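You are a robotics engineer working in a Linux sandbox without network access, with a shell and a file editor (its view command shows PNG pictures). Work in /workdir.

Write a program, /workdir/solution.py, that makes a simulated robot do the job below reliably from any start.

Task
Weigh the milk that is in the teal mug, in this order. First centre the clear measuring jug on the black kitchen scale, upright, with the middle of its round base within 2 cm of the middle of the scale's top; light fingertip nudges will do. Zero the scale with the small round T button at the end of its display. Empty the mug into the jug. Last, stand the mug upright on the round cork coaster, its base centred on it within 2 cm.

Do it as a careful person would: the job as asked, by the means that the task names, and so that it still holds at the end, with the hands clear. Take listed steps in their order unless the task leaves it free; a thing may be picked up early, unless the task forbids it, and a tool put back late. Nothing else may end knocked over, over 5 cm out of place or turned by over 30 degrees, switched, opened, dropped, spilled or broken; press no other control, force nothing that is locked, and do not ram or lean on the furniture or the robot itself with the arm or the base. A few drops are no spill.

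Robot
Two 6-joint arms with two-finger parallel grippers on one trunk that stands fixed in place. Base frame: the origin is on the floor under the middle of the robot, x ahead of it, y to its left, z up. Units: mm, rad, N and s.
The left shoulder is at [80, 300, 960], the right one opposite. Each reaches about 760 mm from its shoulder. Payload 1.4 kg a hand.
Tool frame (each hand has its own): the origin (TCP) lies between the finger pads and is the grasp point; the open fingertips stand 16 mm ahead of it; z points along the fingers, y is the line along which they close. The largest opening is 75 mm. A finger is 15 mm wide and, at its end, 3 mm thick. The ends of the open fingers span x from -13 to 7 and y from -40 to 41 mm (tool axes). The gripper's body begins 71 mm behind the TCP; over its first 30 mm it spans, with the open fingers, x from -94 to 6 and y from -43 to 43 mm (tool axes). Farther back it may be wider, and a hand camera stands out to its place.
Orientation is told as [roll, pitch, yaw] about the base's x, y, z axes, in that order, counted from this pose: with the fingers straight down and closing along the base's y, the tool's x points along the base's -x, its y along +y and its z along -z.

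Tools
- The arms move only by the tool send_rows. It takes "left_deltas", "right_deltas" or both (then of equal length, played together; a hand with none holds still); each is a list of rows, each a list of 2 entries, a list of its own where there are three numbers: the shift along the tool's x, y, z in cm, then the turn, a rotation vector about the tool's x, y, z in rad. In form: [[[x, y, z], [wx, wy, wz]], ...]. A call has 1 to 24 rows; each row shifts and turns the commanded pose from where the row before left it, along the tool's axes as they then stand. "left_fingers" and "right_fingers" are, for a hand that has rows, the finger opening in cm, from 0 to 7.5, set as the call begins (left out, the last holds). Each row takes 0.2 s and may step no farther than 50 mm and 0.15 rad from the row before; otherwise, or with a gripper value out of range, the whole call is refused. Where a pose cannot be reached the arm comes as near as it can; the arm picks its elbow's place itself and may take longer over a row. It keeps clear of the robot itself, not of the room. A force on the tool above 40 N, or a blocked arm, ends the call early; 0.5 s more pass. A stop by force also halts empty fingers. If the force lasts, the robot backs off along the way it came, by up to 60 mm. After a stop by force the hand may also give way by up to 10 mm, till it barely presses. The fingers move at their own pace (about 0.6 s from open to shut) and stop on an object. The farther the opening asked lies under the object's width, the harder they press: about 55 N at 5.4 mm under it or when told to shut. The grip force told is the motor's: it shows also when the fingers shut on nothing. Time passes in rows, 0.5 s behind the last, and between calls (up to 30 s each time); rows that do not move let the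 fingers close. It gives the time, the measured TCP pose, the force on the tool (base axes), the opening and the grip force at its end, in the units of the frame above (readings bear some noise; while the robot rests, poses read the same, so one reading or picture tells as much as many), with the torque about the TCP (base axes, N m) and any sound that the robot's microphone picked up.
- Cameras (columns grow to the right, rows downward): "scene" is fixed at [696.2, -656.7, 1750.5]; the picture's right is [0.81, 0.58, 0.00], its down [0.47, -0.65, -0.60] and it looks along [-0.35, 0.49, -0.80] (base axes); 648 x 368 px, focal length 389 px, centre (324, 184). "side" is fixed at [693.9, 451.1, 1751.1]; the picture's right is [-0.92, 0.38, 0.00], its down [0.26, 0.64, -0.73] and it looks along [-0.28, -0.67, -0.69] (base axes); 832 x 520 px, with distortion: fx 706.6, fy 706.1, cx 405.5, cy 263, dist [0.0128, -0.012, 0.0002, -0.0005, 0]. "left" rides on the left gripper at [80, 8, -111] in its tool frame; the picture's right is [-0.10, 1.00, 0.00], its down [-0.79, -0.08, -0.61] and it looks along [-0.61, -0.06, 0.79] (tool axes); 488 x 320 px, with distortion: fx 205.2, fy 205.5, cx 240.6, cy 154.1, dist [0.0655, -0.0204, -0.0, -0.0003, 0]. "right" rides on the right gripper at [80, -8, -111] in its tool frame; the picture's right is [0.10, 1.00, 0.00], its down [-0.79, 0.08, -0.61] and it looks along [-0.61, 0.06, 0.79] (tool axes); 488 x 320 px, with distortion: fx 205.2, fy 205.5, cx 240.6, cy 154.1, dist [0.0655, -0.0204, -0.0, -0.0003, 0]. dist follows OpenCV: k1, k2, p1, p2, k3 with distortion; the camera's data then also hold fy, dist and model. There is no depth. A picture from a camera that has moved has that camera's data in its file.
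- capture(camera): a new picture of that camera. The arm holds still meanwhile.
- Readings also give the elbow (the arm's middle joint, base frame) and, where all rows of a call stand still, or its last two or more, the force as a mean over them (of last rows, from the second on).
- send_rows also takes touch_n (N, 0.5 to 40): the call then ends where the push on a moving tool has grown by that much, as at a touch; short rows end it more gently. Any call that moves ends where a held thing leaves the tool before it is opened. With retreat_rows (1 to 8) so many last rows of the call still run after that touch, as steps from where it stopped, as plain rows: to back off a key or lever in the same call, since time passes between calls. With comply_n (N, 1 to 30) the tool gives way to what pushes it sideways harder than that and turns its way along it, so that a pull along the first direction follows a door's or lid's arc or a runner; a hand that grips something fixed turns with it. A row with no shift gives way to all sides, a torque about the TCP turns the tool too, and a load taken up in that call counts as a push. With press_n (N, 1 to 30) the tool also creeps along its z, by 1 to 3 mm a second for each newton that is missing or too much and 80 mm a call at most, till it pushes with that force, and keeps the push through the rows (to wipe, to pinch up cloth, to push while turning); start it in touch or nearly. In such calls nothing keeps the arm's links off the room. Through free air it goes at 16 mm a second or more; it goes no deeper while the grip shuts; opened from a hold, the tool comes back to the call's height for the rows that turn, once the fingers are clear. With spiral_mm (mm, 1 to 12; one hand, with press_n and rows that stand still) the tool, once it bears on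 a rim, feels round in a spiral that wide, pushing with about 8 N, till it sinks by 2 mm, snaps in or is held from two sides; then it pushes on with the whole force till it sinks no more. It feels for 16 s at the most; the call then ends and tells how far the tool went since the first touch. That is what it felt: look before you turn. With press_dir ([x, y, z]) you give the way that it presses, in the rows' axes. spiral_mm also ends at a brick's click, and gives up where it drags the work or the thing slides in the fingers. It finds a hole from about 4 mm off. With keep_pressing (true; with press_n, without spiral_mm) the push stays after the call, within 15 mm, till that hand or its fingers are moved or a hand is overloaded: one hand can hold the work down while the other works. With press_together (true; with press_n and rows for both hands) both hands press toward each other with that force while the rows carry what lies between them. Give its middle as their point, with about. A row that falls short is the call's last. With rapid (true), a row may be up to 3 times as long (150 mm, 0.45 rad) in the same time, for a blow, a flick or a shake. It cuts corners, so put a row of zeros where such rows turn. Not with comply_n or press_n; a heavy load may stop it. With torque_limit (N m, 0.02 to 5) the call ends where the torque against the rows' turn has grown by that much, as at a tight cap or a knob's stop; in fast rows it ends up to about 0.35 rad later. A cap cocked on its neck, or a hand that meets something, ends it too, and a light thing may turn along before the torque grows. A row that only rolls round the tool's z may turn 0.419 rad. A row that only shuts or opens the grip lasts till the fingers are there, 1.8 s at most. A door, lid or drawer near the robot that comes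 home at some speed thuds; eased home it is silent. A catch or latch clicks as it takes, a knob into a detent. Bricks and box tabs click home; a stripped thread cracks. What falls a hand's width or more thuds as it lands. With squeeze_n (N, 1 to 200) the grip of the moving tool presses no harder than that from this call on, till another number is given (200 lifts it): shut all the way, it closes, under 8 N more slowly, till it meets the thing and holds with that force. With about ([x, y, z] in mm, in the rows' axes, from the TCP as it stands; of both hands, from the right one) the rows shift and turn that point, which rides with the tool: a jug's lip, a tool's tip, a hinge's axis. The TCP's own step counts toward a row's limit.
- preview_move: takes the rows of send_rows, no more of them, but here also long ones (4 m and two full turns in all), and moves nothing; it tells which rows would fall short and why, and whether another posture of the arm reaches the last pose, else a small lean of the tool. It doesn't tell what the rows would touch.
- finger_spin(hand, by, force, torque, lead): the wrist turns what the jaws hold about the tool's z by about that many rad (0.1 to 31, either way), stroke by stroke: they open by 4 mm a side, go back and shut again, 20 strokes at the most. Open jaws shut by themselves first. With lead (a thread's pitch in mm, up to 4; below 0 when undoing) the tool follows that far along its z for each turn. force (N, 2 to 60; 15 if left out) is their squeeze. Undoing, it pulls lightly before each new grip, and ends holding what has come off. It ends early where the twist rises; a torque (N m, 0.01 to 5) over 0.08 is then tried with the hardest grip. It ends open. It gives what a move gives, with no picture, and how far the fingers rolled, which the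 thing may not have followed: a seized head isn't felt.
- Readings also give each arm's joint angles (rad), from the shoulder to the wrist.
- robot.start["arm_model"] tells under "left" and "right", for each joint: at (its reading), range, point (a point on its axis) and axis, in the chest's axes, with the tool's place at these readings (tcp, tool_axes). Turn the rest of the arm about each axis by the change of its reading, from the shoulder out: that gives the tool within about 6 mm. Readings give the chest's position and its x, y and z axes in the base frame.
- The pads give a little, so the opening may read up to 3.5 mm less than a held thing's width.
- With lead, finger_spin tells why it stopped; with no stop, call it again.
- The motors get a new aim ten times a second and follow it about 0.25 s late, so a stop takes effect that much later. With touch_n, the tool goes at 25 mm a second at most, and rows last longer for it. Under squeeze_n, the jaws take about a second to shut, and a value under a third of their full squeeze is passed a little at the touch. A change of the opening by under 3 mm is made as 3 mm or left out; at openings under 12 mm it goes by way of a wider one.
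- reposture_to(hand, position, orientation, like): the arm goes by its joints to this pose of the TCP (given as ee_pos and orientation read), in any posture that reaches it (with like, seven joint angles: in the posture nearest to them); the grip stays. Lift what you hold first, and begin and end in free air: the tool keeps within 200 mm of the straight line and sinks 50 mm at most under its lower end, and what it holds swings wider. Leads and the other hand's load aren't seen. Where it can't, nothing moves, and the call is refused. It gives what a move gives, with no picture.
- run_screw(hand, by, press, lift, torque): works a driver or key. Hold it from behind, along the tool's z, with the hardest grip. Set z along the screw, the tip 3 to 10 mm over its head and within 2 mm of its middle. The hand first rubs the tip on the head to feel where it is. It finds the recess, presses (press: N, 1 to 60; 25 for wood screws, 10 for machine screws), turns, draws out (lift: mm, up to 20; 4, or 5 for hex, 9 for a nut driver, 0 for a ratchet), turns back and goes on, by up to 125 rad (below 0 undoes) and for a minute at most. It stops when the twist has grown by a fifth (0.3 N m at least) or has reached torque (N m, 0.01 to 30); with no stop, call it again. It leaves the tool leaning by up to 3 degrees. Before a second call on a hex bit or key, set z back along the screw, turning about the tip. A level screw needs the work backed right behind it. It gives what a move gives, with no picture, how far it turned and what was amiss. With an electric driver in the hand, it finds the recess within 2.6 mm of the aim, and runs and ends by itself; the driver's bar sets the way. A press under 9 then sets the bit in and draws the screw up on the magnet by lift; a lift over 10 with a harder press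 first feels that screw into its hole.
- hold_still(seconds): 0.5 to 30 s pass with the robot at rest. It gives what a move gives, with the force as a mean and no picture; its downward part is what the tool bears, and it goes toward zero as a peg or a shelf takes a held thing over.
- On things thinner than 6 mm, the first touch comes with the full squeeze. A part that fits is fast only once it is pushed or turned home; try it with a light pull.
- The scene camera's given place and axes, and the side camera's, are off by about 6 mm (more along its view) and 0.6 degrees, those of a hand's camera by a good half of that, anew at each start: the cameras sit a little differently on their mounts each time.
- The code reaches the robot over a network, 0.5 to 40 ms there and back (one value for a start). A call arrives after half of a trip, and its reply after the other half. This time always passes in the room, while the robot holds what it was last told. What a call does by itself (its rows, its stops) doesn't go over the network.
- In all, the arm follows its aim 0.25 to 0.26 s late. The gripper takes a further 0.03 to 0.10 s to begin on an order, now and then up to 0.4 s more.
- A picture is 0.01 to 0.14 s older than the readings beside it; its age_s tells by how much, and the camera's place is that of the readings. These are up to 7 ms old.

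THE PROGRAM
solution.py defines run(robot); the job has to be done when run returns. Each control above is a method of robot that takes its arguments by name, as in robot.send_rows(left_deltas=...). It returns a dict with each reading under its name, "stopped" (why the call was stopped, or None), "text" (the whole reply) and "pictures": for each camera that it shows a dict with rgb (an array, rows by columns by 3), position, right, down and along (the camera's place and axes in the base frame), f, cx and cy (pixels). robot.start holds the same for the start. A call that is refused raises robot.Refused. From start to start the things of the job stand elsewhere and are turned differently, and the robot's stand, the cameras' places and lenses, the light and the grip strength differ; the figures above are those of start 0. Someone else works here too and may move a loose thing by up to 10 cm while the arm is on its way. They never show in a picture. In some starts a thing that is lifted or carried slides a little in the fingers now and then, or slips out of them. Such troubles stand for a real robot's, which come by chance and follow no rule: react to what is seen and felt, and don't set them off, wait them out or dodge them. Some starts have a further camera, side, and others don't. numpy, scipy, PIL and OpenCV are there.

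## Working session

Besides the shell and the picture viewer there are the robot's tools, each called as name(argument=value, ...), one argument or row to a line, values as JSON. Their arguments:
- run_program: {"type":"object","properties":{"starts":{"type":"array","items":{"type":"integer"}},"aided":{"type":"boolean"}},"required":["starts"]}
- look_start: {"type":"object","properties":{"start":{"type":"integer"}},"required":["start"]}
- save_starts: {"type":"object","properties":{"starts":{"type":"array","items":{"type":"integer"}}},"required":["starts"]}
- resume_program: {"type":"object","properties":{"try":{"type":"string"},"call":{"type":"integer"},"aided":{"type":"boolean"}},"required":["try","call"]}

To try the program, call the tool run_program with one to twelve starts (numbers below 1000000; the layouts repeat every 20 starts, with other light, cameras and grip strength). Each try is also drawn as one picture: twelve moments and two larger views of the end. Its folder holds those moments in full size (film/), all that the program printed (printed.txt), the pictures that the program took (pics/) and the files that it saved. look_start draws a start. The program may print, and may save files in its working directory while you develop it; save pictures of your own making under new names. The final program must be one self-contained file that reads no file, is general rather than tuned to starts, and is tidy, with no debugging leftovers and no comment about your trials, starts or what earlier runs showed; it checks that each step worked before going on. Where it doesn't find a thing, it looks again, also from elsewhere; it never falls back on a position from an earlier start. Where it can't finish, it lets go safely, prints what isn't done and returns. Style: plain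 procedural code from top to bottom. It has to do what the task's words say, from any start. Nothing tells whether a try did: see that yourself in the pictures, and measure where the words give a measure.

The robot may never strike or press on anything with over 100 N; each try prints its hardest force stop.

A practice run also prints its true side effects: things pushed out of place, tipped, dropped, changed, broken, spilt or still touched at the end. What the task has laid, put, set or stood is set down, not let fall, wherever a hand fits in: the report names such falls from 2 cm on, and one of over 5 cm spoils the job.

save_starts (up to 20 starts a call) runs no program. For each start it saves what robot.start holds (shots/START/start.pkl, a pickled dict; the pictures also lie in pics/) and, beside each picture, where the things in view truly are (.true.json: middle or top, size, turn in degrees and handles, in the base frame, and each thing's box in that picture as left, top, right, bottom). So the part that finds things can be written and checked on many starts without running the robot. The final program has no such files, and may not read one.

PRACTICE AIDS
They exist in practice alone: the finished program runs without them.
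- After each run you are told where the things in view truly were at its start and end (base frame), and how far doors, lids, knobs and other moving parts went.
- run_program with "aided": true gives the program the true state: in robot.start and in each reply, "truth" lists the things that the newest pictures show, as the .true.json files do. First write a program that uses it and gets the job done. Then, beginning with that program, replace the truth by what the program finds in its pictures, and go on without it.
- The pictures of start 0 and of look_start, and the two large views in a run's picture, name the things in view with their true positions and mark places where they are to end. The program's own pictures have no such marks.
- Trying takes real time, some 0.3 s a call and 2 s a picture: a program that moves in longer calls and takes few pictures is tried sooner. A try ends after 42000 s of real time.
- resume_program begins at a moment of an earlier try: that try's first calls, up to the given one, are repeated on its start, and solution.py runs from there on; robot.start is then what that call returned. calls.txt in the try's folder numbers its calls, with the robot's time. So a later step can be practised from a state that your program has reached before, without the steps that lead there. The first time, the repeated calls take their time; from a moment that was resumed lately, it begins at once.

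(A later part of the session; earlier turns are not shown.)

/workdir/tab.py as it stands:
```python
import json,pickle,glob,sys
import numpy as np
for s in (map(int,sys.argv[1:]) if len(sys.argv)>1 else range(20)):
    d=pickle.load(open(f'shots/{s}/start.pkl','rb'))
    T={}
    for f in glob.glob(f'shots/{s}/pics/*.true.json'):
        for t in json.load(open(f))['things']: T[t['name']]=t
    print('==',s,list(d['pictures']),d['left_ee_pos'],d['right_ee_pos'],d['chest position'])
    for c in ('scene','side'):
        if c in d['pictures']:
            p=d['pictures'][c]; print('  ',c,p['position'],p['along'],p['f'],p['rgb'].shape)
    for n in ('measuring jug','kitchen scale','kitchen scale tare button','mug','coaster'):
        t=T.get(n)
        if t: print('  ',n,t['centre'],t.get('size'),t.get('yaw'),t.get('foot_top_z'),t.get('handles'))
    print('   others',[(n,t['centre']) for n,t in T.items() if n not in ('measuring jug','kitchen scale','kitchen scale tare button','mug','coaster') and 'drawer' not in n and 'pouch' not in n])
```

```bash
cd /workdir; python3 tab.py 20 21 23 26 | cut -c1-150; python3 - <<'E'
import pickle
for s in range(40):
    d=pickle.load(open(f'shots/{s}/start.pkl','rb'))
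    P=d['pictures']
    print(s,[(c,P[c]['rgb'].shape[:2],P[c]['f'],int(P[c]['rgb'].mean())) for c in P],P['scene']['position'])
E
```

```text
== 20 ['scene', 'right', 'left', 'side'] [307.2, 301.6, 1032.4] [236.9, -463.3, 1034.3] [-0.1, 0.0, 960.1]
   scene [ 990.7 -432.3 1732.4] [-0.6095  0.2105 -0.7643] 432.5 (368, 648, 3)
   side [ 795.8  422.7 1733. ] [-0.3772 -0.6347 -0.6744] 706.6 (520, 832, 3)
   measuring jug [538.0, -80.0, 1010.0] [173.0, 120.0, 145.0] 90.0 [938.0, 1083.0] [[538.0, 0.0, 1018.0]]
   kitchen scale [500.0, -50.0, 929.0] [170.0, 220.0, 18.0] -90.0 [920.0, 938.0] None
   kitchen scale tare button [414.0, -105.0, 939.0] None None None [[414.0, -105.0, 941.0]]
   mug [671.0, -333.0, 968.0] [117.0, 78.0, 95.0] 90.0 [920.0, 1015.0] [[671.0, -282.0, 974.0]]
   coaster [455.0, -448.0, 923.0] [96.0, 96.0, 7.0] -10.0 [920.0, 927.0] None
   others [('wooden catch-all bowl', [465.0, -750.0, 970.0]), ('sponge', [660.0, 60.0, 934.0])]
== 21 ['scene', 'right', 'left', 'side'] [306.0, 299.9, 1033.1] [236.8, -463.0, 1034.7] [-0.2, -0.1, 960.0]
   scene [1004.4 -397.  1738.7] [-0.6628  0.1623 -0.731 ] 505.5 (368, 648, 3)
   side [ 194.3  542.5 1683.5] [ 0.1971 -0.6774 -0.7087] 491.3 (520, 832, 3)
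   measuring jug [538.0, -80.0, 1010.0] [173.0, 120.0, 145.0] 90.0 [938.0, 1083.0] [[538.0, 0.0, 1018.0]]
   kitchen scale [500.0, -50.0, 929.0] [170.0, 220.0, 18.0] -90.0 [920.0, 938.0] None
   kitchen scale tare button [414.0, -105.0, 939.0] None None None [[414.0, -105.0, 941.0]]
   mug [516.0, -273.0, 968.0] [117.0, 78.0, 95.0] 90.0 [920.0, 1015.0] [[516.0, -222.0, 974.0]]
   coaster [478.0, -481.0, 923.0] [96.0, 96.0, 7.0] 88.0 [920.0, 927.0] None
   others [('wooden catch-all bowl', [465.0, -750.0, 970.0]), ('sponge', [660.0, 60.0, 934.0])]
== 23 ['scene', 'right', 'left', 'side'] [305.8, 298.3, 885.4] [305.7, -300.2, 884.6] [0.2, -0.1, 960.0]
   scene [ 869.7  507.3 2115.2] [-0.3471 -0.5461 -0.7624] 505.5 (368, 648, 3)
   side [ 914.8 -470.4 1836.9] [-0.5425  0.1938 -0.8174] 706.6 (520, 832, 3)
   measuring jug [588.0, -130.0, 1010.0] [173.0, 120.0, 145.0] 90.0 [938.0, 1083.0] [[588.0, -50.0, 1018.0]]
   kitchen scale [550.0, -100.0, 929.0] [170.0, 220.0, 18.0] -90.0 [920.0, 938.0] None
   kitchen scale tare button [464.0, -155.0, 939.0] None None None [[464.0, -155.0, 941.0]]
   mug [533.0, -301.0, 968.0] [117.0, 78.0, 95.0] 90.0 [920.0, 1015.0] [[533.0, -250.0, 974.0]]
   coaster [434.0, -539.0, 923.0] [96.0, 96.0, 7.0] -17.0 [920.0, 927.0] None
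   others []
== 26 ['scene', 'right', 'left', 'side'] [396.9, 299.6, 885.4] [305.3, -298.1, 884.6] [-0.1, -0.0, 960.0]
   scene [1044.1 -383.2 1684.7] [-0.6253  0.2754 -0.7302] 505.5 (368, 648, 3)
   side [1503.4 -665.  2206.3] [-0.6245  0.3234 -0.7109] 706.6 (520, 832, 3)
   measuring jug [688.0, -30.0, 1010.0] [173.0, 120.0, 145.0] 90.0 [938.0, 1083.0] [[688.0, 50.0, 1018.0]]
   kitchen scale [650.0, 0.0, 929.0] [170.0, 220.0, 18.0] -90.0 [920.0, 938.0] None
   kitchen scale tare button [564.0, -55.0, 939.0] None None None [[564.0, -55.0, 941.0]]
   mug [630.0, -314.0, 968.0] [117.0, 78.0, 95.0] 90.0 [920.0, 1015.0] [[630.0, -263.0, 974.0]]
   coaster [509.0, -360.0, 923.0] [96.0, 96.0, 7.0] 5.0 [920.0, 927.0] None
   others []
0 [('scene', (368, 648), 389.1, 110), ('right', (320, 488), 205.2, 77), ('left', (320, 488), 205.2, 124), ('side', (520, 832), 706.6, 109)] [ 696.2 -656.7 1750.5]
1 [('scene', (368, 648), 492.5, 108), ('right', (320, 488), 205.2, 84), ('left', (320, 488), 205.2, 96), ('side', (520, 832), 706.6, 111)] [ 925.4 -447.1 1780.7]
2 [('scene', (368, 648), 505.5, 113), ('right', (320, 488), 205.2, 81), ('left', (320, 488), 205.2, 93), ('side', (520, 832), 706.6, 107)] [1270.3 -647.5 1860. ]
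3 [('scene', (368, 648), 505.5, 121), ('right', (320, 488), 205.2, 89), ('left', (320, 488), 205.2, 97), ('side', (520, 832), 706.6, 113)] [1132.  -596.2 2085.9]
4 [('scene', (368, 648), 412.7, 122), ('right', (320, 488), 205.2, 80), ('left', (320, 488), 205.2, 106), ('side', (520, 832), 662.4, 117)] [ 902.2 -526.4 1756.7]
5 [('scene', (368, 648), 505.5, 99), ('right', (320, 488), 205.2, 84), ('left', (320, 488), 205.2, 97), ('side', (520, 832), 706.6, 101)] [ 796.8 -481.1 1884. ]
6 [('scene', (368, 648), 505.5, 99), ('right', (320, 488), 205.2, 95), ('left', (320, 488), 205.2, 93), ('side', (520, 832), 706.6, 92)] [1069.8 -451.1 1617. ]
7 [('scene', (368, 648), 359.4, 114), ('right', (320, 488), 205.2, 79), ('left', (320, 488), 205.2, 96), ('side', (520, 832), 706.6, 133)] [ 909.5 -638.9 1770.9]
8 [('scene', (368, 648), 505.5, 97), ('right', (320, 488), 205.2, 91), ('left', (320, 488), 205.2, 93), ('side', (520, 832), 706.6, 110)] [ 932.3  292.9 1727.6]
9 [('scene', (368, 648), 441.5, 100), ('right', (320, 488), 205.2, 94), ('left', (320, 488), 205.2, 116), ('side', (520, 832), 706.6, 107)] [ 950.5 -494.4 1731.4]
10 [('scene', (368, 648), 474.3, 109), ('right', (320, 488), 205.2, 86), ('left', (320, 488), 205.2, 91), ('side', (520, 832), 706.6, 107)] [1147.4 -411.1 1575.8]
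11 [('scene', (368, 648), 505.5, 118), ('right', (320, 488), 205.2, 77), ('left', (320, 488), 205.2, 98), ('side', (520, 832), 706.6, 115)] [1069.8 -557.7 2051.6]
12 [('scene', (368, 648), 499.7, 107), ('right', (320, 488), 205.2, 79), ('left', (320, 488), 205.2, 106), ('side', (520, 832), 706.6, 132)] [1036.3 -541.4 1691.8]
13 [('scene', (368, 648), 440.2, 104), ('right', (320, 488), 205.2, 90), ('left', (320, 488), 205.2, 88), ('side', (520, 832), 706.6, 92)] [ 985.8 -568.6 1639.5]
14 [('scene', (368, 648), 459.8, 111), ('right', (320, 488), 205.2, 82), ('left', (320, 488), 205.2, 119), ('side', (520, 832), 706.6, 104)] [1032.7 -560.9 1620.3]
15 [('scene', (368, 648), 498.0, 96), ('right', (320, 488), 205.2, 76), ('left', (320, 488), 205.2, 92), ('side', (520, 832), 706.6, 102)] [ 892.4 -465.2 1768.3]
16 [('scene', (368, 648), 416.8, 107), ('right', (320, 488), 205.2, 79), ('left', (320, 488), 205.2, 118), ('side', (520, 832), 706.6, 119)] [ 984.  -483.5 1719.8]
17 [('scene', (368, 648), 370.5, 114), ('right', (320, 488), 205.2, 94), ('left', (320, 488), 205.2, 106), ('side', (520, 832), 706.6, 105)] [ 913.9 -654.3 1736.1]
18 [('scene', (368, 648), 446.4, 102), ('right', (320, 488), 205.2, 101), ('left', (320, 488), 205.2, 92), ('side', (520, 832), 706.6, 104)] [ 885.7 -538.5 1768. ]
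19 [('scene', (368, 648), 485.7, 109), ('right', (320, 488), 205.2, 97), ('left', (320, 488), 205.2, 111), ('side', (520, 832), 706.6, 102)] [1109.5 -468.3 1559.7]
20 [('scene', (368, 648), 432.5, 103), ('right', (320, 488), 205.2, 87), ('left', (320, 488), 205.2, 90), ('side', (520, 832), 706.6, 104)] [ 990.7 -432.3 1732.4]
21 [('scene', (368, 648), 505.5, 105), ('right', (320, 488), 205.2, 84), ('left', (320, 488), 205.2, 120), ('side', (520, 832), 491.3, 129)] [1004.4 -397.  1738.7]
22 [('scene', (368, 648), 370.2, 111), ('right', (320, 488), 205.2, 71), ('left', (320, 488), 205.2, 102), ('side', (520, 832), 706.6, 105)] [ 650.  -625.1 1810.7]
23 [('scene', (368, 648), 505.5, 127), ('right', (320, 488), 205.2, 82), ('left', (320, 488), 205.2, 104), ('side', (520, 832), 706.6, 115)] [ 869.7  507.3 2115.2]
24 [('scene', (368, 648), 505.5, 108), ('right', (320, 488), 205.2, 89), ('left', (320, 488), 205.2, 110), ('side', (520, 832), 706.6, 109)] [1286.6 -728.  1793.2]
25 [('scene', (368, 648), 505.5, 116), ('right', (320, 488), 205.2, 74), ('left', (320, 488), 205.2, 106), ('side', (520, 832), 706.6, 101)] [ 759.2 -790.3 2104.5]
26 [('scene', (368, 648), 505.5, 96), ('right', (320, 488), 205.2, 78), ('left', (320, 488), 205.2, 100), ('side', (520, 832), 706.6, 115)] [1044.1 -383.2 1684.7]
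27 [('scene', (368, 648), 505.5, 124), ('right', (320, 488), 205.2, 95), ('left', (320, 488), 205.2, 83), ('side', (520, 832), 662.4, 110)] [ 547.9  643.8 2141.5]
28 [('scene', (368, 648), 436.0, 113), ('right', (320, 488), 205.2, 88), ('left', (320, 488), 205.2, 112), ('side', (520, 832), 706.6, 114)] [ 912.  -538.5 1687.3]
29 [('scene', (368, 648), 406.1, 104), ('right', (320, 488), 205.2, 89), ('left', (320, 488), 205.2, 105), ('side', (520, 832), 706.6, 95)] [ 912.8 -627.9 1661. ]
30 [('scene', (368, 648), 505.5, 99), ('right', (320, 488), 205.2, 95), ('left', (320, 488), 205.2, 103), ('side', (520, 832), 706.6, 100)] [1176.7 -356.8 1572.6]
31 [('scene', (368, 648), 458.2, 93), ('right', (320, 488), 205.2, 78), ('left', (320, 488), 205.2, 82), ('side', (520, 832), 706.6, 106)] [ 911.2 -325.  1811. ]
32 [('scene', (368, 648), 427.5, 102), ('right', (320, 488), 205.2, 89), ('left', (320, 488), 205.2, 91), ('side', (520, 832), 705.7, 105)] [ 940.1 -654.4 1697.8]
33 [('scene', (368, 648), 405.3, 104), ('right', (320, 488), 205.2, 93), ('left', (320, 488), 205.2, 97), ('side', (520, 832), 706.6, 102)] [ 871.1 -549.6 1744.3]
34 [('scene', (368, 648), 371.7, 113), ('right', (320, 488), 205.2, 80), ('left', (320, 488), 205.2, 96), ('side', (520, 832), 706.6, 114)] [ 710.4 -619.3 1802.6]
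35 [('scene', (368, 648), 405.1, 111), ('right', (320, 488), 205.2, 85), ('left', (320, 488), 205.2, 122), ('side', (520, 832), 706.6, 111)] [ 777.8 -670.9 1701.4]
36 [('scene', (368, 648), 374.7, 103), ('right', (320, 488), 205.2, 90), ('left', (320, 488), 205.2, 108), ('side', (520, 832), 706.6, 104)] [ 869.3 -620.1 1713.6]
37 [('scene', (368, 648), 505.5, 98), ('right', (320, 488), 205.2, 93), ('left', (320, 488), 205.2, 99), ('side', (520, 832), 706.6, 113)] [1365.  -699.1 1815.9]
38 [('scene', (368, 648), 505.5, 107), ('right', (320, 488), 205.2, 85), ('left', (320, 488), 205.2, 94), ('side', (520, 832), 706.6, 107)] [1107.8 -511.7 1583.1]
39 [('scene', (368, 648), 400.4, 114), ('right', (320, 488), 205.2, 96), ('left', (320, 488), 205.2, 86), ('side', (520, 832), 706.6, 108)] [ 925.6 -591.1 1667.6]
```

```bash
cd /workdir; cat > solution.py <<'E'
import os, sys, time, numpy as np
def run(robot):
    print(os.getcwd(), sys.version, os.listdir('.'))
    try: print(os.listdir('/workdir'))
    except Exception as e: print('ERR', e)
    print([a for a in dir(robot) if not a.startswith('_')])
    z=[[0,0,0],[0,0,0]]
    t=time.time()
    r=robot.send_rows(right_deltas=[[[0,0,-2],[0,0,0]]]*6)
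    print(time.time()-t, r.keys()); print(r['text'])
    print({c:{k:v for k,v in p.items() if k!='rgb'} for c,p in r['pictures'].items()})
    for i in range(3):
        t=time.time()
        r=robot.send_rows(right_deltas=[z])
        print(time.time()-t,r['clock'],r['right_ee_pos'],r['right_orientation'],r['right_contact_force'])
    for i in range(4):
        r=robot.send_rows(right_deltas=[[[-2,1,0],[0,0,0]]]*3)
        print(r['clock'],r['right_ee_pos'],r['right_orientation'],r['right_contact_force'])
    for i in range(6):
        r=robot.send_rows(right_deltas=[[[-0.2,0,0],[0,0,0]]])
        print(r['clock'],r['right_ee_pos'],r['right_orientation'],r['right_contact_force'])
    for i in range(6):
        r=robot.send_rows(right_deltas=[[[0.2,0,0],[0,0,0]]])
        print(r['clock'],r['right_ee_pos'],r['right_orientation'],r['right_contact_force'])
    t=time.time()
    r=robot.capture(camera='right'); print(time.time()-t,r.keys(), r['text'])
    r=robot.preview_move(right_deltas=[[[-10,0,0],[0,0,0]],[[-40,0,0],[0,0,0]]]); print(r.keys(), r['text'])
    r=robot.hold_still(seconds=1); print(r.keys(), r['text'])
    r=robot.send_rows(right_deltas=[z]*4,right_fingers=0); print(r['text'])
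    r=robot.capture(camera='right')
    r=robot.reposture_to(hand='right',position=[450,-250,1150],orientation=[0,-0.6,0.3]); print(r['text'])
    r=robot.send_rows(right_deltas=[z]*2); print(r['text'])
    r=robot.capture(camera='right')
    print(r.get('truth'))
E
```

```text
(no output)
```

run_program(
  starts=[0],
  aided=true,
)

```text
start 0: the program ran to its end; ended at 20 s after 28 calls; force stops 0; side effects: none; picture: runs/003_start0/film.png
truly, at the start (base frame, mm): measuring jug middle [538.0, -80.0, 1010.0], turned 90.0 degrees; kitchen scale middle [500.0, -50.0, 929.0], turned -90.0 degrees; kitchen scale tare button middle [414.0, -105.0, 939.0], slid to -0.0 (shut 0.0, open 2.0); mug middle [671.0, -333.0, 968.0], turned 90.0 degrees; coaster middle [455.0, -448.0, 923.0], turned -10.0 degrees; jerky pouch middle [465.0, -705.0, 1020.0], turned -180.0 degrees; mints pouch middle [450.0, -750.0, 1017.0], turned -180.0 degrees; wooden catch-all bowl middle [465.0, -750.0, 970.0], turned 90.0 degrees; baking cabinet drawer middle [582.0, 385.0, 774.0], slid to 0.0 (shut 0.0, open 385.0); trail mix pouch middle [485.0, -795.0, 1035.0], turned -180.0 degrees; linen cabinet top drawer middle [582.0, -460.0, 774.0], slid to 0.0 (shut 0.0, open 385.0); sponge middle [660.0, 60.0, 934.0]
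truly, at the end (base frame, mm): measuring jug middle [538.0, -80.0, 1010.0], turned 90.0 degrees; kitchen scale middle [500.0, -50.0, 929.0], turned -90.0 degrees; kitchen scale tare button middle [414.0, -105.0, 939.0], slid to -0.0 (shut 0.0, open 2.0); mug middle [671.0, -333.0, 968.0], turned 90.0 degrees; coaster middle [455.0, -448.0, 923.0], turned -10.0 degrees; bowl middle [750.0, -180.0, 951.0], turned 90.0 degrees; spoon middle [771.0, -40.0, 923.0], turned 98.0 degrees; sponge middle [660.0, 60.0, 934.0]
truly, parts that move: kitchen scale tare button slides from 0 (shut) to 2 (open) mm: -0 at the start, -0 to -0 on the way, -0 at the end; baking cabinet drawer slides from 0 (shut) to 385 (open) mm: 0 at the start, 0 to 0 on the way, 0 at the end; linen cabinet top drawer slides from 0 (shut) to 385 (open) mm: 0 at the start, 0 to 0 on the way, 0 at the end
ght_orientation: [-0.007, -0.593, 0.304]
right_contact_force: [-7.7, -0.9, -9.5]
right_wrist_torque: [0.0, -0.04, 0.09]
right_finger_gap: 0.0
right_grip_force: 37.7
right_joint angles: [0.098, 0.312, 0.0, 0.808, 1.436, 1.463, -0.171]
right_elbow: [161.1, -290.0, 1211.1]
chest position: [0.0, 0.1, 960.0]
chest axes: [[1.0, 0.0, 0.0], [0.0, 1.0, 0.0], [0.0, 0.0, 1.0]]
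clock: 20.1
left_ee_pos: [306.7, 299.8, 1032.5]
left_orientation: [0.007, -0.005, -0.012]
left_contact_force: [0.6, -0.1, 0.4]
left_mean force: [-0.02, -0.06, -0.02]
left_wrist_torque: [0.02, 0.01, 0.02]
left_finger_gap: 75.0
left_grip_force: 0.0
left_joint angles: [0.007, 0.084, 0.0, 1.527, 1.525, 1.578, -0.005]
left_elbow: [101.9, 300.1, 1223.1]
right_ee_pos: [449.6, -250.5, 1151.8]
right_orientation: [-0.005, -0.607, 0.305]
right_contact_force: [-0.7, -0.5, -1.3]
right_mean force: [-4.86, -0.52, -5.79]
right_wrist_torque: [-0.03, 0.0, 0.0]
right_finger_gap: 0.0
right_grip_force: 37.7
right_joint angles: [0.098, 0.312, 0.0, 0.792, 1.438, 1.457, -0.171]
right_elbow: [161.1, -290.0, 1211.1]
right joints allow a turn about the tool's z of: [2.269, -1.92]
chest position: [0.0, 0.1, 960.0]
chest axes: [[1.0, 0.0, 0.0], [0.0, 1.0, 0.0], [0.0, 0.0, 1.0]]
[{'name': 'measuring jug', 'centre': [538.0, -80.0, 1010.0], 'size': [173.0, 120.0, 145.0], 'yaw': 90.0, 'tilt': 0, 'foot_top_z': [938.0, 1083.0], 'handles': [[538.0, 0.0, 1018.0]]}, {'name': 'kitchen scale', 'centre': [500.0, -50.0, 929.0], 'size': [170.0, 220.0, 18.0], 'yaw': -90.0, 'tilt': 0, 'foot_top_z': [920.0, 938.0]}, {'name': 'kitchen scale tare button', 'centre': [414.0, -105.0, 939.0], 'handles': [[414.0, -105.0, 941.0]], 'moves': 'slides', 'axis': [0.0, 0.0, -1.0], 'now': -0.0, 'shut_open': [0.0, 2.0]}, {'name': 'mug', 'centre': [671.0, -333.0, 968.0], 'size': [117.0, 78.0, 95.0], 'yaw': 90.0, 'tilt': 0, 'foot_top_z': [920.0, 1015.0], 'handles': [[671.0, -282.0, 974.0]]}, {'name': 'coaster', 'centre': [455.0, -448.0, 923.0], 'size': [96.0, 96.0, 7.0], 'yaw': -10.0, 'tilt': 0, 'foot_top_z': [920.0, 927.0]}, {'name': 'bowl', 'centre': [750.0, -180.0, 951.0], 'size': [140.0, 136.0, 61.0], 'yaw': 90.0, 'tilt': 0, 'foot_top_z':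 [920.0, 981.0]}, {'name': 'spoon', 'centre': [771.0, -40.0, 923.0], 'size': [29.0, 178.0, 6.0], 'yaw': 98.0, 'tilt': 0, 'foot_top_z': [920.0, 926.0]}, {'name': 'sponge', 'centre': [660.0, 60.0, 934.0], 'corners': [[618.0, 98.0, 932.0], [643.0, 6.0, 936.0], [702.0, 22.0, 936.0], [677.0, 114.0, 936.0]], 'top_z': 948.0}]
```

```bash
cd /workdir; ls runs/003_start0 runs/003_start0/*/; cut -c1-900 runs/003_start0/printed.txt | grep -v '^left_\|^chest' | head -120; cat runs/003_start0/calls.txt | head -8 | cut -c1-200
```

```text
runs/003_start0:
calls.txt
film
film.png
pics
printed.txt
solution.py

runs/003_start0/film/:
00_0s.png
01_0s.png
02_6s.png
03_6s.png
04_6s.png
05_11s.png
06_11s.png
07_16s.png
08_16s.png
09_16s.png
10_20s.png
11_20s.png

runs/003_start0/pics/:
000_left.json
000_left.png
000_right.json
000_right.png
000_scene.json
000_scene.png
000_side.json
000_side.png
023_right.json
023_right.png
028_right.json
028_right.png
031_right.json
031_right.png
/workdir/runs/003_start0 3.13.15 (main, Aug  5 2026, 12:25:43) [GCC 15.3.0] ['.link', 'solution.py', 'printed.txt', 'pics']
['shots', 'solution.py', 'mont.py', 'tab.py', 'pics', 'start0', 'runs', 'crop.py']
['Refused', 'start']
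1.7418262958526611 dict_keys(['stopped', 'text', 'clock', 'left_ee_pos', 'left_orientation', 'left_contact_force', 'left_wrist_torque', 'left_finger_gap', 'left_grip_force', 'left_joint angles', 'left_elbow', 'right_ee_pos', 'right_orientation', 'right_contact_force', 'right_wrist_torque', 'right_finger_gap', 'right_grip_force', 'right_joint angles', 'right_elbow', 'right hand out of reach, approached as far as the arm can', "right joints allow a turn about the tool's z of", 'chest position', 'chest axes', 'truth', 'pictures'])
clock: 0.8
right_ee_pos: [236.9, -463.2, 1034.6]
right_orientation: [-0.009, 0.0, -0.005]
right_contact_force: [-0.7, 1.0, -1.3]
right_wrist_torque: [0.0, -0.01, -0.01]
right_finger_gap: 75.0
right_grip_force: 0.1
right_joint angles: [-0.632, 0.024, 0.0, 1.585, 1.529, 1.578, -0.627]
right_elbow: [81.0, -314.8, 1223.9]
right hand out of reach, approached as far as the arm can: row 1 (row 1: joint 4 at its end (1 is at the shoulder); short by 18.0 mm and 0.0 rad)
right joints allow a turn about the tool's z of: [2.618, -1.047]
{}
1.409611701965332 1.4 [236.9, -463.2, 1034.6] [-0.009, 0.0, -0.005] [-1.4, 0.4, -1.7]
1.6129441261291504 2.1 [236.9, -463.2, 1034.6] [-0.01, 0.0, -0.005] [-1.0, 0.6, -0.5]
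1.5401873588562012 2.9 [236.9, -463.2, 1034.6] [-0.01, 0.0, -0.005] [-0.8, -0.3, -0.6]
4.0 [285.6, -439.2, 1034.5] [-0.011, -0.009, 0.0] [-3.6, 1.4, -2.5]
4.9 [314.8, -423.3, 1032.2] [-0.014, -0.019, 0.002] [-3.4, 1.1, -2.9]
5.8 [335.5, -414.4, 1030.1] [-0.014, -0.025, 0.002] [-5.3, 1.1, -3.4]
6.5 [344.3, -408.9, 1029.2] [-0.016, -0.022, -0.005] [-5.3, 1.2, -3.6]
7.2 [346.7, -409.1, 1029.2] [-0.016, -0.022, -0.005] [-6.4, 1.9, -4.5]
7.9 [347.5, -409.0, 1028.4] [-0.016, -0.022, -0.005] [-4.6, 1.6, -2.6]
8.6 [349.2, -408.6, 1028.5] [-0.015, -0.028, -0.004] [-2.1, 0.6, -0.8]
9.3 [349.9, -407.9, 1027.9] [-0.016, -0.026, -0.003] [-5.1, -0.2, -3.6]
10.0 [353.3, -409.1, 1027.3] [-0.017, -0.03, -0.003] [-5.1, 0.0, -1.4]
10.7 [354.7, -408.7, 1027.3] [-0.017, -0.03, -0.002] [-3.7, -0.3, -2.3]
11.4 [354.7, -408.5, 1027.4] [-0.017, -0.03, -0.002] [-1.2, -0.7, -0.5]
12.1 [354.5, -408.6, 1027.3] [-0.017, -0.03, -0.002] [3.0, -2.0, 2.7]
12.8 [352.7, -408.3, 1025.7] [-0.014, -0.023, -0.004] [2.9, -0.9, 1.5]
13.5 [351.7, -408.3, 1025.5] [-0.014, -0.021, -0.003] [4.2, -0.6, 2.5]
14.2 [349.2, -408.2, 1026.0] [-0.014, -0.019, -0.005] [4.2, -1.7, 3.4]
14.9 [347.7, -407.4, 1026.0] [-0.014, -0.019, -0.005] [6.6, -1.6, 3.3]
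0.5679361820220947 dict_keys(['stopped', 'text', 'taken', 'truth', 'pictures']) taken
dict_keys(['stopped', 'text', 'right hand would fall short', 'truth', 'pictures']) right hand would fall short: row 1, 2 (row 1: joint 4 at its end (1 is at the shoulder); short by 91.0 mm and 0.0 rad; no clear posture reaches the last pose from here)
dict_keys(['stopped', 'text', 'clock', 'left_ee_pos', 'left_orientation', 'left_contact_force', 'left_mean force', 'left_wrist_torque', 'left_finger_gap', 'left_grip_force', 'left_joint angles', 'left_elbow', 'right_ee_pos', 'right_orientation', 'right_contact_force', 'right_mean force', 'right_wrist_torque', 'right_finger_gap', 'right_grip_force', 'right_joint angles', 'right_elbow', 'chest position', 'chest axes', 'truth', 'pictures']) clock: 16.4
right_ee_pos: [347.4, -407.6, 1026.0]
right_orientation: [-0.014, -0.017, -0.005]
right_contact_force: [1.4, -0.1, 0.9]
right_mean force: [1.9, -0.6, 0.21]
right_wrist_torque: [0.03, -0.04, -0.02]
right_finger_gap: 75.0
right_grip_force: 0.0
right_joint angles: [-0.311, 0.297, 0.0, 1.295, 1.529, 1.578, -0.305]
right_elbow: [153.1, -329.9, 1212.1]
clock: 18.1
right_ee_pos: [347.4, -407.4, 1026.1]
right_orientation: [-0.014, -0.017, -0.005]
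right_contact_force: [1.2, 0.2, -0.4]
right_mean force: [1.83, -0.5, 0.42]
right_wrist_torque: [0.04, -0.03, -0.01]
right_finger_gap: 0.0
right_grip_force: 38.5
right_joint angles: [-0.311, 0.297, 0.0, 1.295, 1.529, 1.578, -0.305]
right_elbow: [153.1, -329.9, 1212.1]
right joints allow a turn about the tool's z of: [2.443, -1.745]
clock: 19.2
right_ee_pos: [449.1, -251.0, 1147.7]
right_orientation: [-0.007, -0.593, 0.304]
right_contact_force: [-7.7, -0.9, -9.5]
right_wrist_torque: [0.0, -0.04, 0.09]
right_finger_gap: 0.0
right_grip_force: 37.7
right_joint angles: [0.098, 0.312, 0.0, 0.808, 1.436, 1.463, -0.171]
right_elbow: [161.1, -290.0, 1211.1]
clock: 20.1
right_ee_pos: [449.6, -250.5, 1151.8]
right_orientation: [-0.005, -0.607, 0.305]
right_contact_force: [-0.7, -0.5, -1.3]
right_mean force: [-4.86, -0.52, -5.79]
right_wrist_torque: [-0.03, 0.0, 0.0]
right_finger_gap: 0.0
right_grip_force: 37.7
right_joint angles: [0.098, 0.312, 0.0, 0.792, 1.438, 1.457, -0.171]
right_elbow: [161.1, -290.0, 1211.1]
right joints allow a turn about the tool's z of: [2.269, -1.92]
[{'name': 'measuring jug', 'centre': [538.0, -80.0, 1010.0], 'size': [173.0, 120.0, 145.0], 'yaw': 90.0, 'tilt': 0, 'foot_top_z': [938.0, 1083.0], 'handles': [[538.0, 0.0, 1018.0]]}, {'name': 'kitchen scale', 'centre': [500.0, -50.0, 929.0], 'size': [170.0, 220.0, 18.0], 'yaw': -90.0, 'tilt': 0, 'foot_top_z': [920.0, 938.0]}, {'name': 'kitchen scale tare button', 'centre': [414.0, -105.0, 939.0], 'handles': [[414.0, -105.0, 941.0]], 'moves': 'slides', 'axis': [0.0, 0.0, -1.0], 'now': -0.0, 'shut_open': [0.0, 2.0]}, {'name': 'mug', 'centre': [671.0, -333.0, 968.0], 'size': [117.0, 78.0, 95.0], 'yaw': 90.0, 'tilt': 0, 'foot_top_z': [920.0, 1015.0], 'handles': [[671.0, -282.0, 974.0]]}, {'name': 'coaster', 'centre':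 [455.0, -448.0, 923.0], 'size': [96.0, 96.0, 7.0], 'yaw': -10.0, 'tilt': 0, 'foot_top_z': [920.0, 927.0]}, {'name': 'bowl', 'centre': [750.0, -180.0, 951.0], 'size': [140.0, 136
1 0.8 s send_rows
2 1.4 s send_rows
3 2.1 s send_rows
4 2.9 s send_rows
5 4.0 s send_rows
6 4.9 s send_rows
7 5.8 s send_rows
8 6.5 s send_rows
```

```bash
mkdir -p /workdir/dev; cd /workdir/dev; cat > kin.py <<'E'
import numpy as np
from scipy.spatial.transform import Rotation as Rot
DOWN=np.diag([-1.,1.,-1.])
J=[0,1,3,4,5,6]
def rotv(v):
    return Rot.from_rotvec(np.asarray(v,float)).as_matrix()
def logr(R): return Rot.from_matrix(R).as_rotvec()
def rpy2R(o): return Rot.from_euler('xyz',o).as_matrix()@DOWN
def R2rpy(R): return Rot.from_matrix(R@DOWN).as_euler('xyz')
def aim(az,pitch,roll=0):
    "degrees: azimuth, pitch below level, roll about tool z"
    return rotv([0,0,np.radians(az)])@rotv([0,np.radians(pitch-90),0])@DOWN@rotv([0,0,np.radians(roll)])
def axrot(a,t):
    K=np.array([[0,-a[2],a[1]],[a[2],0,-a[0]],[-a[1],a[0],0]])
    return np.eye(3)+np.sin(t)*K+(1-np.cos(t))*K@K
def model(start,hand):
    m=start['arm_model'][hand]; c=np.array(start['chest position'])
    ax=np.array(m['axis'],float)[J]; ax/=np.linalg.norm(ax,axis=1)[:,None]
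    U,_,V=np.linalg.svd(np.array(m['tool_axes']).T)
    return dict(at=np.array(m['at'])[J],lim=np.array(m['range'])[J],pt=np.array(m['point'])[J]+c,ax=ax,tcp=np.array(m['tcp'])+c,R=U@V)
def fk(m,q):
    R=np.eye(3);t=np.zeros(3);P=[];A=[]
    for i in range(6):
        p=R@m['pt'][i]+t;a=R@m['ax'][i];P.append(p);A.append(a)
        Q=axrot(a,q[i]-m['at'][i]); R=Q@R; t=Q@(t-p)+p
    return R@m['tcp']+t,R@m['R'],np.array(P),np.array(A)
def ik(m,p,R,q0=None,n=40):
    q=np.array(q0 if q0 is not None else [0,0.4,1.4,0.5,1.57,0],float)
    for _ in range(n):
        pp,RR,P,A=fk(m,q)
        e=np.r_[p-pp,200*logr(R@RR.T)]
        if np.linalg.norm(e)<0.3: break
        Jm=np.vstack([np.cross(A,pp-P).T,200*A.T])
        d=np.linalg.solve(Jm.T@Jm+25*np.eye(6),Jm.T@e)
        d*=min(1,0.4/np.abs(d).max())
        q=np.clip(q+d,m['lim'][:,0],m['lim'][:,1])
    return q,np.linalg.norm(e),np.minimum(q-m['lim'][:,0],m['lim'][:,1]-q).min()
E
cat > t1.py <<'E'
import pickle,numpy as np
from kin import *
np.set_printoptions(precision=2,suppress=True,linewidth=160)
d=pickle.load(open('../shots/0/start.pkl','rb'))
m=model(d,'right'); ml=model(d,'left')
p,R,_,_=fk(m,np.array([0.098, 0.312, 0.792, 1.438, 1.457, -0.171])); print(p,R2rpy(R),'want [449.6, -250.5, 1151.8] [-0.005, -0.607, 0.305]')
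for h in ([671,-282],[700,-308],[516,-222],[598,-146],[540,-413],[780,-300],[434,-469],[379,-414],[688,-379]):
    print(h,[ (b,'ok %.2f'%ik(m,np.r_[h,974],aim(10,b))[2] if ik(m,np.r_[h,974],aim(10,b))[1]<1 else '--') for b in (20,25,30,35,40,45,50,60)])
print('pour')
for jug in ([500,-50],[650,0],[500,-150],[500,0]):
  for yaw in (-20,0,20,40):
    out=[]
    q=None
    for th in (0,30,60,90,105,120,130):
        Y=rotv([0,0,np.radians(yaw)]); Q=Y@rotv([np.radians(th),0,0])
        lip=np.array([0,-109,41.]); R=Q@aim(0,33)
        p=np.r_[jug,1083+max(15,110-th*1.1)]-Q@lip
        q,e,mg=ik(m,p,R,q); out.append('%d:%s'%(th,'%.2f'%mg if e<1 else '--'))
    print(jug,yaw,out,q)
print('left jug')
for h in ([538,0],[688,50],[538,-100],[500,50],[650,100]):
  for az in (0,-20,-45,-90):
    print(h,az,[ (b,'%.2f'%ik(ml,np.r_[h,1018],aim(az,b))[2] if ik(ml,np.r_[h,1018],aim(az,b))[1]<1 else '--') for b in (10,20,30,40,50,60)])
print('button')
for h in ([414,-105],[564,-55],[414,-205]):
  for mm,az in ((m,20),(m,40),(ml,-40)):
    print(h,az,[ (b,'%.2f'%ik(mm,np.r_[h,975],aim(az,b))[2] if ik(mm,np.r_[h,975],aim(az,b))[1]<1 else '--') for b in (40,50,60,70,80,90)])
E
python3 t1.py
```

```text
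[ 449.48 -250.15 1152.36] [-0.   -0.61  0.31] want [449.6, -250.5, 1151.8] [-0.005, -0.607, 0.305]
[671, -282] [(20, 'ok 1.31'), (25, 'ok 1.37'), (30, 'ok 1.29'), (35, 'ok 1.13'), (40, 'ok 0.94'), (45, 'ok 0.67'), (50, '--'), (60, '--')]
[700, -308] [(20, 'ok 1.31'), (25, 'ok 1.21'), (30, 'ok 1.06'), (35, 'ok 0.86'), (40, 'ok 0.54'), (45, '--'), (50, '--'), (60, '--')]
[516, -222] [(20, 'ok 0.77'), (25, 'ok 0.86'), (30, 'ok 0.95'), (35, 'ok 1.06'), (40, 'ok 1.17'), (45, 'ok 1.16'), (50, 'ok 1.01'), (60, 'ok 0.72')]
[598, -146] [(20, 'ok 1.20'), (25, 'ok 1.30'), (30, 'ok 1.41'), (35, 'ok 1.35'), (40, 'ok 1.17'), (45, 'ok 1.00'), (50, 'ok 0.81'), (60, '--')]
[540, -413] [(20, 'ok 0.98'), (25, 'ok 1.05'), (30, 'ok 1.08'), (35, 'ok 1.12'), (40, 'ok 1.16'), (45, 'ok 1.04'), (50, 'ok 0.89'), (60, 'ok 0.58')]
[780, -300] [(20, 'ok 0.49'), (25, '--'), (30, '--'), (35, '--'), (40, '--'), (45, '--'), (50, '--'), (60, '--')]
[434, -469] [(20, 'ok 0.74'), (25, 'ok 0.79'), (30, 'ok 0.85'), (35, 'ok 0.91'), (40, 'ok 0.98'), (45, 'ok 1.00'), (50, 'ok 0.88'), (60, 'ok 0.66')]
[379, -414] [(20, 'ok 0.49'), (25, 'ok 0.57'), (30, 'ok 0.66'), (35, 'ok 0.74'), (40, 'ok 0.82'), (45, 'ok 0.91'), (50, 'ok 0.92'), (60, 'ok 0.72')]
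[688, -379] [(20, 'ok 1.18'), (25, 'ok 1.20'), (30, 'ok 1.07'), (35, 'ok 0.88'), (40, 'ok 0.59'), (45, '--'), (50, '--'), (60, '--')]
pour
[500, -50] -20 ['0:--', '30:--', '60:--', '90:--', '105:--', '120:--', '130:--'] [0.33 2.06 0.03 1.54 1.39 1.91]
[500, -50] 0 ['0:--', '30:0.00', '60:--', '90:--', '105:--', '120:--', '130:--'] [0.17 2.06 0.03 1.54 0.75 2.06]
[500, -50] 20 ['0:0.57', '30:0.79', '60:1.04', '90:0.49', '105:0.16', '120:--', '130:--'] [ 0.21  0.3   2.   -1.15  1.01  2.06]
[500, -50] 40 ['0:0.77', '30:0.78', '60:0.78', '90:0.49', '105:0.03', '120:--', '130:--'] [ 0.15  0.56  1.66 -1.26  0.66  2.06]
[650, 0] -20 ['0:--', '30:--', '60:--', '90:--', '105:--', '120:--', '130:--'] [0.37 2.06 0.03 1.54 1.53 2.06]
[650, 0] 0 ['0:--', '30:--', '60:--', '90:--', '105:--', '120:--', '130:--'] [0.23 2.06 0.03 1.54 0.96 2.06]
[650, 0] 20 ['0:--', '30:--', '60:--', '90:--', '105:--', '120:--', '130:--'] [0.17 2.06 0.03 1.54 0.5  2.06]
[650, 0] 40 ['0:--', '30:--', '60:--', '90:--', '105:--', '120:--', '130:--'] [ 0.2   1.44  0.03 -0.47  0.7   2.06]
[500, -150] -20 ['0:--', '30:--', '60:--', '90:--', '105:--', '120:--', '130:--'] [-0.03  2.06  0.03  1.54  0.86  2.05]
[500, -150] 0 ['0:0.52', '30:0.82', '60:0.98', '90:0.49', '105:0.20', '120:--', '130:--'] [ 0.04  0.07  2.26 -1.15  1.18  2.06]
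[500, -150] 20 ['0:0.77', '30:0.85', '60:0.96', '90:0.49', '105:0.09', '120:--', '130:--'] [-0.06  0.31  2.02 -1.28  0.78  2.06]
[500, -150] 40 ['0:0.80', '30:0.73', '60:0.55', '90:0.28', '105:--', '120:--', '130:--'] [-0.08  0.64  1.59 -1.51  0.48  2.06]
[500, 0] -20 ['0:--', '30:--', '60:--', '90:--', '105:--', '120:--', '130:--'] [0.51 2.06 0.03 1.54 1.67 1.92]
[500, 0] 0 ['0:--', '30:--', '60:0.88', '90:0.49', '105:0.26', '120:0.03', '130:--'] [ 0.47  0.2   2.1  -1.09  1.58  2.06]
[500, 0] 20 ['0:--', '30:0.54', '60:1.01', '90:0.49', '105:0.19', '120:--', '130:--'] [ 0.33  0.34  1.93 -1.1   1.13  2.06]
[500, 0] 40 ['0:0.69', '30:0.74', '60:0.88', '90:0.49', '105:0.08', '120:--', '130:--'] [ 0.26  0.57  1.62 -1.17  0.75  2.06]
left jug
[538, 0] 0 [(10, '0.80'), (20, '0.86'), (30, '0.94'), (40, '0.77'), (50, '--'), (60, '--')]
[538, 0] -20 [(10, '1.05'), (20, '1.27'), (30, '1.30'), (40, '0.97'), (50, '0.54'), (60, '--')]
[538, 0] -45 [(10, '1.05'), (20, '1.26'), (30, '1.29'), (40, '0.96'), (50, '0.53'), (60, '--')]
[538, 0] -90 [(10, '0.30'), (20, '0.43'), (30, '0.38'), (40, '--'), (50, '--'), (60, '--')]
[688, 50] 0 [(10, '1.06'), (20, '0.79'), (30, '--'), (40, '--'), (50, '--'), (60, '--')]
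[688, 50] -20 [(10, '1.23'), (20, '0.95'), (30, '0.20'), (40, '--'), (50, '--'), (60, '--')]
[688, 50] -45 [(10, '1.02'), (20, '0.76'), (30, '--'), (40, '--'), (50, '--'), (60, '--')]
[688, 50] -90 [(10, '--'), (20, '--'), (30, '--'), (40, '--'), (50, '--'), (60, '--')]
[538, -100] 0 [(10, '0.66'), (20, '0.73'), (30, '0.44'), (40, '--'), (50, '--'), (60, '--')]
[538, -100] -20 [(10, '1.08'), (20, '1.12'), (30, '0.95'), (40, '--'), (50, '--'), (60, '--')]
[538, -100] -45 [(10, '1.14'), (20, '1.36'), (30, '1.05'), (40, '0.49'), (50, '--'), (60, '--')]
[538, -100] -90 [(10, '0.47'), (20, '0.56'), (30, '--'), (40, '--'), (50, '--'), (60, '--')]
[500, 50] 0 [(10, '0.83'), (20, '0.89'), (30, '0.97'), (40, '0.94'), (50, '0.62'), (60, '0.25')]
[500, 50] -20 [(10, '0.90'), (20, '1.07'), (30, '1.28'), (40, '1.09'), (50, '0.76'), (60, '0.38')]
[500, 50] -45 [(10, '0.92'), (20, '1.09'), (30, '1.23'), (40, '1.06'), (50, '0.73'), (60, '0.36')]
[500, 50] -90 [(10, '0.24'), (20, '0.39'), (30, '0.53'), (40, '0.29'), (50, '--'), (60, '--')]
[650, 100] 0 [(10, '1.11'), (20, '1.14'), (30, '0.97'), (40, '--'), (50, '--'), (60, '--')]
[650, 100] -20 [(10, '1.13'), (20, '1.36'), (30, '1.06'), (40, '0.51'), (50, '--'), (60, '--')]
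[650, 100] -45 [(10, '0.95'), (20, '0.99'), (30, '0.87'), (40, '--'), (50, '--'), (60, '--')]
[650, 100] -90 [(10, '--'), (20, '--'), (30, '--'), (40, '--'), (50, '--'), (60, '--')]
button
[414, -105] 20 [(40, '0.95'), (50, '1.04'), (60, '0.78'), (70, '0.52'), (80, '0.25'), (90, '--')]
[414, -105] 40 [(40, '0.95'), (50, '1.03'), (60, '0.77'), (70, '0.51'), (80, '0.25'), (90, '--')]
[414, -105] -40 [(40, '1.21'), (50, '0.86'), (60, '0.46'), (70, '--'), (80, '--'), (90, '--')]
[564, -55] 20 [(40, '1.17'), (50, '0.80'), (60, '--'), (70, '--'), (80, '--'), (90, '--')]
[564, -55] 40 [(40, '1.14'), (50, '0.77'), (60, '--'), (70, '--'), (80, '--'), (90, '--')]
[564, -55] -40 [(40, '0.90'), (50, '--'), (60, '--'), (70, '--'), (80, '--'), (90, '--')]
[414, -205] 20 [(40, '0.81'), (50, '1.01'), (60, '0.80'), (70, '0.56'), (80, '0.33'), (90, '0.08')]
[414, -205] 40 [(40, '0.88'), (50, '0.96'), (60, '0.74'), (70, '0.53'), (80, '0.31'), (90, '0.09')]
[414, -205] -40 [(40, '0.84'), (50, '--'), (60, '--'), (70, '--'), (80, '--'), (90, '--')]
```

View /workdir/runs/003_start0/film.png

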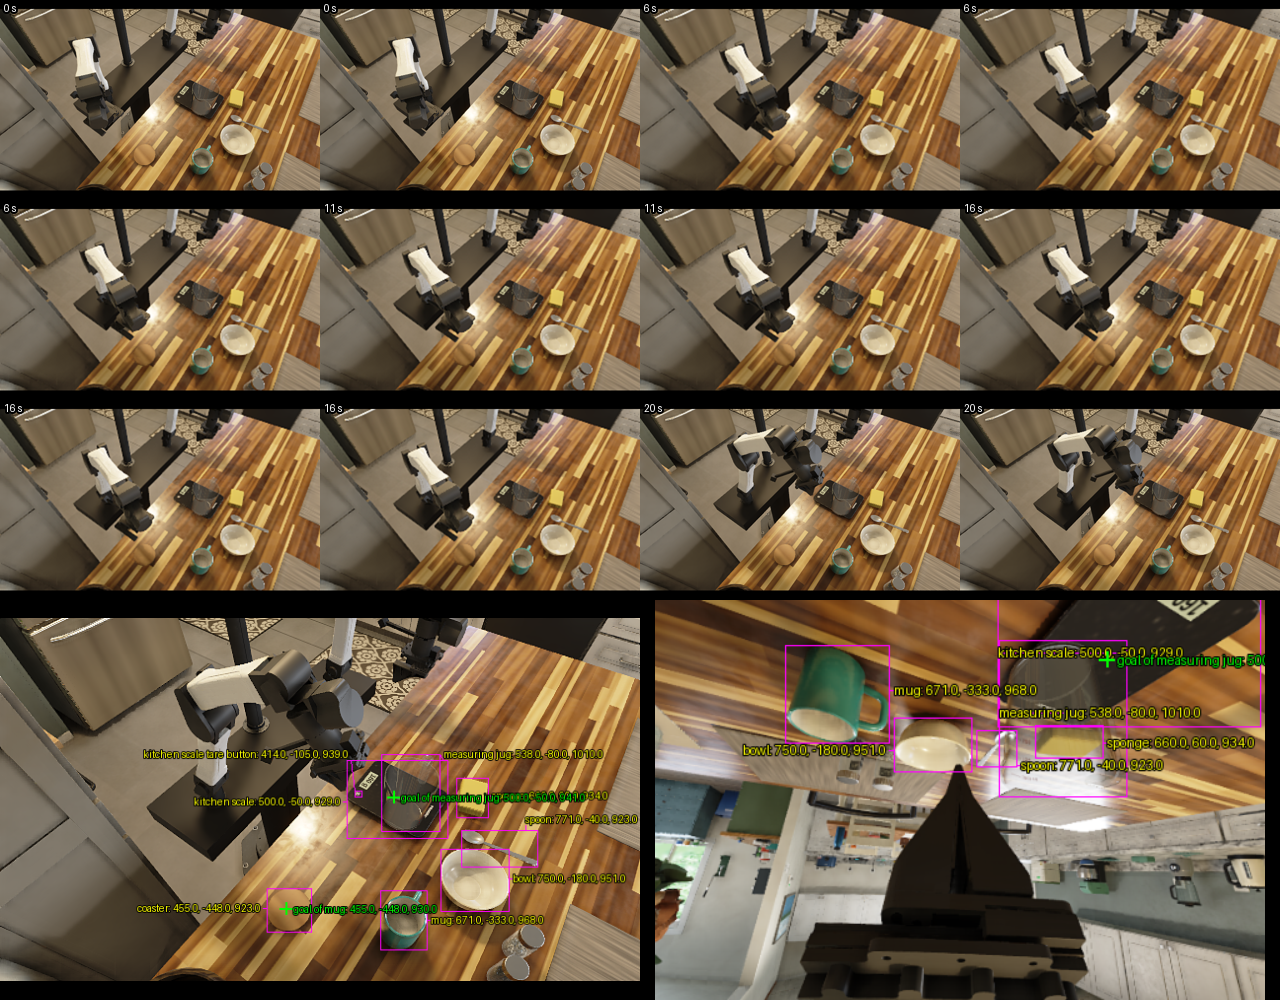

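```bash
cd /workdir/dev; cat > lib.py <<'E'
import numpy as np, pickle, os
from kin import *
np.set_printoptions(precision=2,suppress=True,linewidth=170)
S={}
def init(robot):
    S.clear(); S.update(robot=robot,last=dict(robot.start),cmd={},shots=[],truth={})
    note(robot.start)
    for h in ('left','right'): S['cmd'][h]=pose(h)
    if 'arm_model' in robot.start: S['m']={h:model(robot.start,h) for h in ('left','right')}
def note(r):
    S['last'].update({k:v for k,v in r.items() if k!='pictures'})
    for t in r.get('truth') or []: S['truth'][t['name']]=t
    return r
def pose(h):
    return np.array(S['last'][h+'_ee_pos'],float),rpy2R(S['last'][h+'_orientation'])
def rows_to(h,way,step=25,turn=0.1):
    p,R=S['cmd'][h]; rows=[]; poses=[]
    for q,Q in way:
        q=np.asarray(q,float); w=logr(R.T@Q)
        n=max(1,int(np.ceil(max(np.linalg.norm(q-p)/step,np.linalg.norm(w)/turn))))
        d=(q-p)/n
        for i in range(n):
            rows.append([(R.T@d/10).tolist(),(w/n).tolist()]); p=p+d; R=R@rotv(w/n); poses.append((p,R))
    return rows,poses
def go(h,way,step=25,turn=0.1,fingers=None,tag='',**kw):
    rows,poses=rows_to(h,way,step,turn)
    for i in range(0,len(rows),24):
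        a=dict(kw); a[h+'_deltas']=rows[i:i+24]
        if fingers is not None: a[h+'_fingers']=fingers/10
        r=note(S['robot'].send_rows(**a))
        S['cmd'][h]=poses[min(i+24,len(rows))-1]
        short=[k for k in r if 'out of reach' in k]
        if r['stopped'] or short:
            print('STOP',tag,r['stopped'],[r[k] for k in short]); S['cmd'][h]=pose(h); break
    p,R=pose(h); q,Q=way[-1]
    print('%5.1f %s %-10s'%(r['clock'],h[0],tag),p,'err',p-q,'rot',np.degrees(logr(R@Q.T)),'F',r[h+'_contact_force'],'gap',r[h+'_finger_gap'],r[h+'_grip_force'],[(k,r[k]) for k in r if 'sound' in k or 'hear' in k])
    return r
def move(h,p,R,fix=0,**kw):
    r=go(h,[(p,R)],**kw)
    for i in range(fix):
        a,A=pose(h); c,C=S['cmd'][h]
        r=go(h,[(c+(p-a),R@A.T@C)],tag='fix')
    return r
def grip(h,mm,n=5,**kw):
    r=note(S['robot'].send_rows(**{h+'_deltas':[[[0,0,0],[0,0,0]]]*n,h+'_fingers':mm/10},**kw))
    print('grip',mm,pose(h)[0],r[h+'_finger_gap'],r[h+'_grip_force'],r[h+'_contact_force'],r['stopped'])
    return r
def shot(cam,tag=''):
    r=note(S['robot'].capture(camera=cam)); p=dict(r['pictures'][cam])
    p.update(tag=tag,cam=cam,read={k:v for k,v in S['last'].items() if k.startswith(('left_','right_','clock'))},truth=dict(S['truth']),cmd=dict(S['cmd']))
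    S['shots'].append(p); pickle.dump(S['shots'],open('shots.pkl','wb'))
    return p
def tr(n):
    t=S['truth'][n]; return t
def mug_true():
    t=S['truth']['mug']; return np.array(t['handles'][0]),t
def leave(h):
    p,R=pose(h); s=1 if h=='left' else -1
    if p[2]<1000: move(h,np.array([min(p[0],310),p[1],1020]),R,tag='up')
E
cat > show.py <<'E'
import pickle,sys,cv2,numpy as np,glob
run=sorted(glob.glob(f'/workdir/runs/{sys.argv[1]}*'))[-1]
sh=pickle.load(open(run+'/shots.pkl','rb'))
sel=sys.argv[2]; W=int(sys.argv[3]) if len(sys.argv)>3 else 640; nc=int(sys.argv[4]) if len(sys.argv)>4 else 3
idx=[i for i,p in enumerate(sh) if sel=='all' or p['cam']==sel or p['tag']==sel] if not sel[0].isdigit() else list(map(int,sel.split(',')))
ims=[]
for i in idx:
    p=sh[i]; im=p['rgb'][:,:,::-1]
    if p['cam'] in('left','right'): im=im[::-1,::-1]
    im=cv2.resize(im,(W,int(W*im.shape[0]/im.shape[1])),interpolation=cv2.INTER_CUBIC)
    c=np.zeros((int(W*.66),W,3),np.uint8); c[:im.shape[0]]=im
    cv2.putText(c,f"{i} {p['cam']} {p['tag']}",(5,20),0,0.6,(0,255,0),2); ims.append(c)
while len(ims)%nc: ims.append(ims[0]*0)
cv2.imwrite('/tmp/a.png',np.vstack([np.hstack(ims[i:i+nc]) for i in range(0,len(ims),nc)]))
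print(run,len(sh))
E
cat > ../solution.py <<'E'
import sys; sys.path.insert(0,'/workdir/dev')
from lib import *
def run(robot):
    init(robot); h='right'
    leave(h)
    H,t=mug_true()
    move(h,np.array([380,-330,1080.]),aim(0,65),tag='view'); shot(h,'view')
    R=aim(0,33)
    move(h,np.array([H[0]-130,H[1],1070.]),aim(0,45),tag='view2'); shot(h,'view2')
    G=H+[0,0,0]
    move(h,G-R[:,2]*70,R,fix=1,fingers=30,tag='pre70'); shot(h,'pre70'); shot('side','pre70')
    move(h,G-R[:,2]*35,R,fix=1,tag='pre35'); shot(h,'pre35')
    move(h,G,R,step=8,tag='in'); shot(h,'in'); shot('side','in'); shot('scene','in')
    grip(h,0); shot(h,'shut'); print(tr('mug'))
    move(h,G+[0,0,60],R,step=8,tag='lift'); shot(h,'lift');shot('side','lift'); print(tr('mug'))
    move(h,G+[-50,0,120],R,step=12,tag='lift'); shot(h,'lift');shot('scene','lift'); print(tr('mug'))
E
```

```text
(no output)
```

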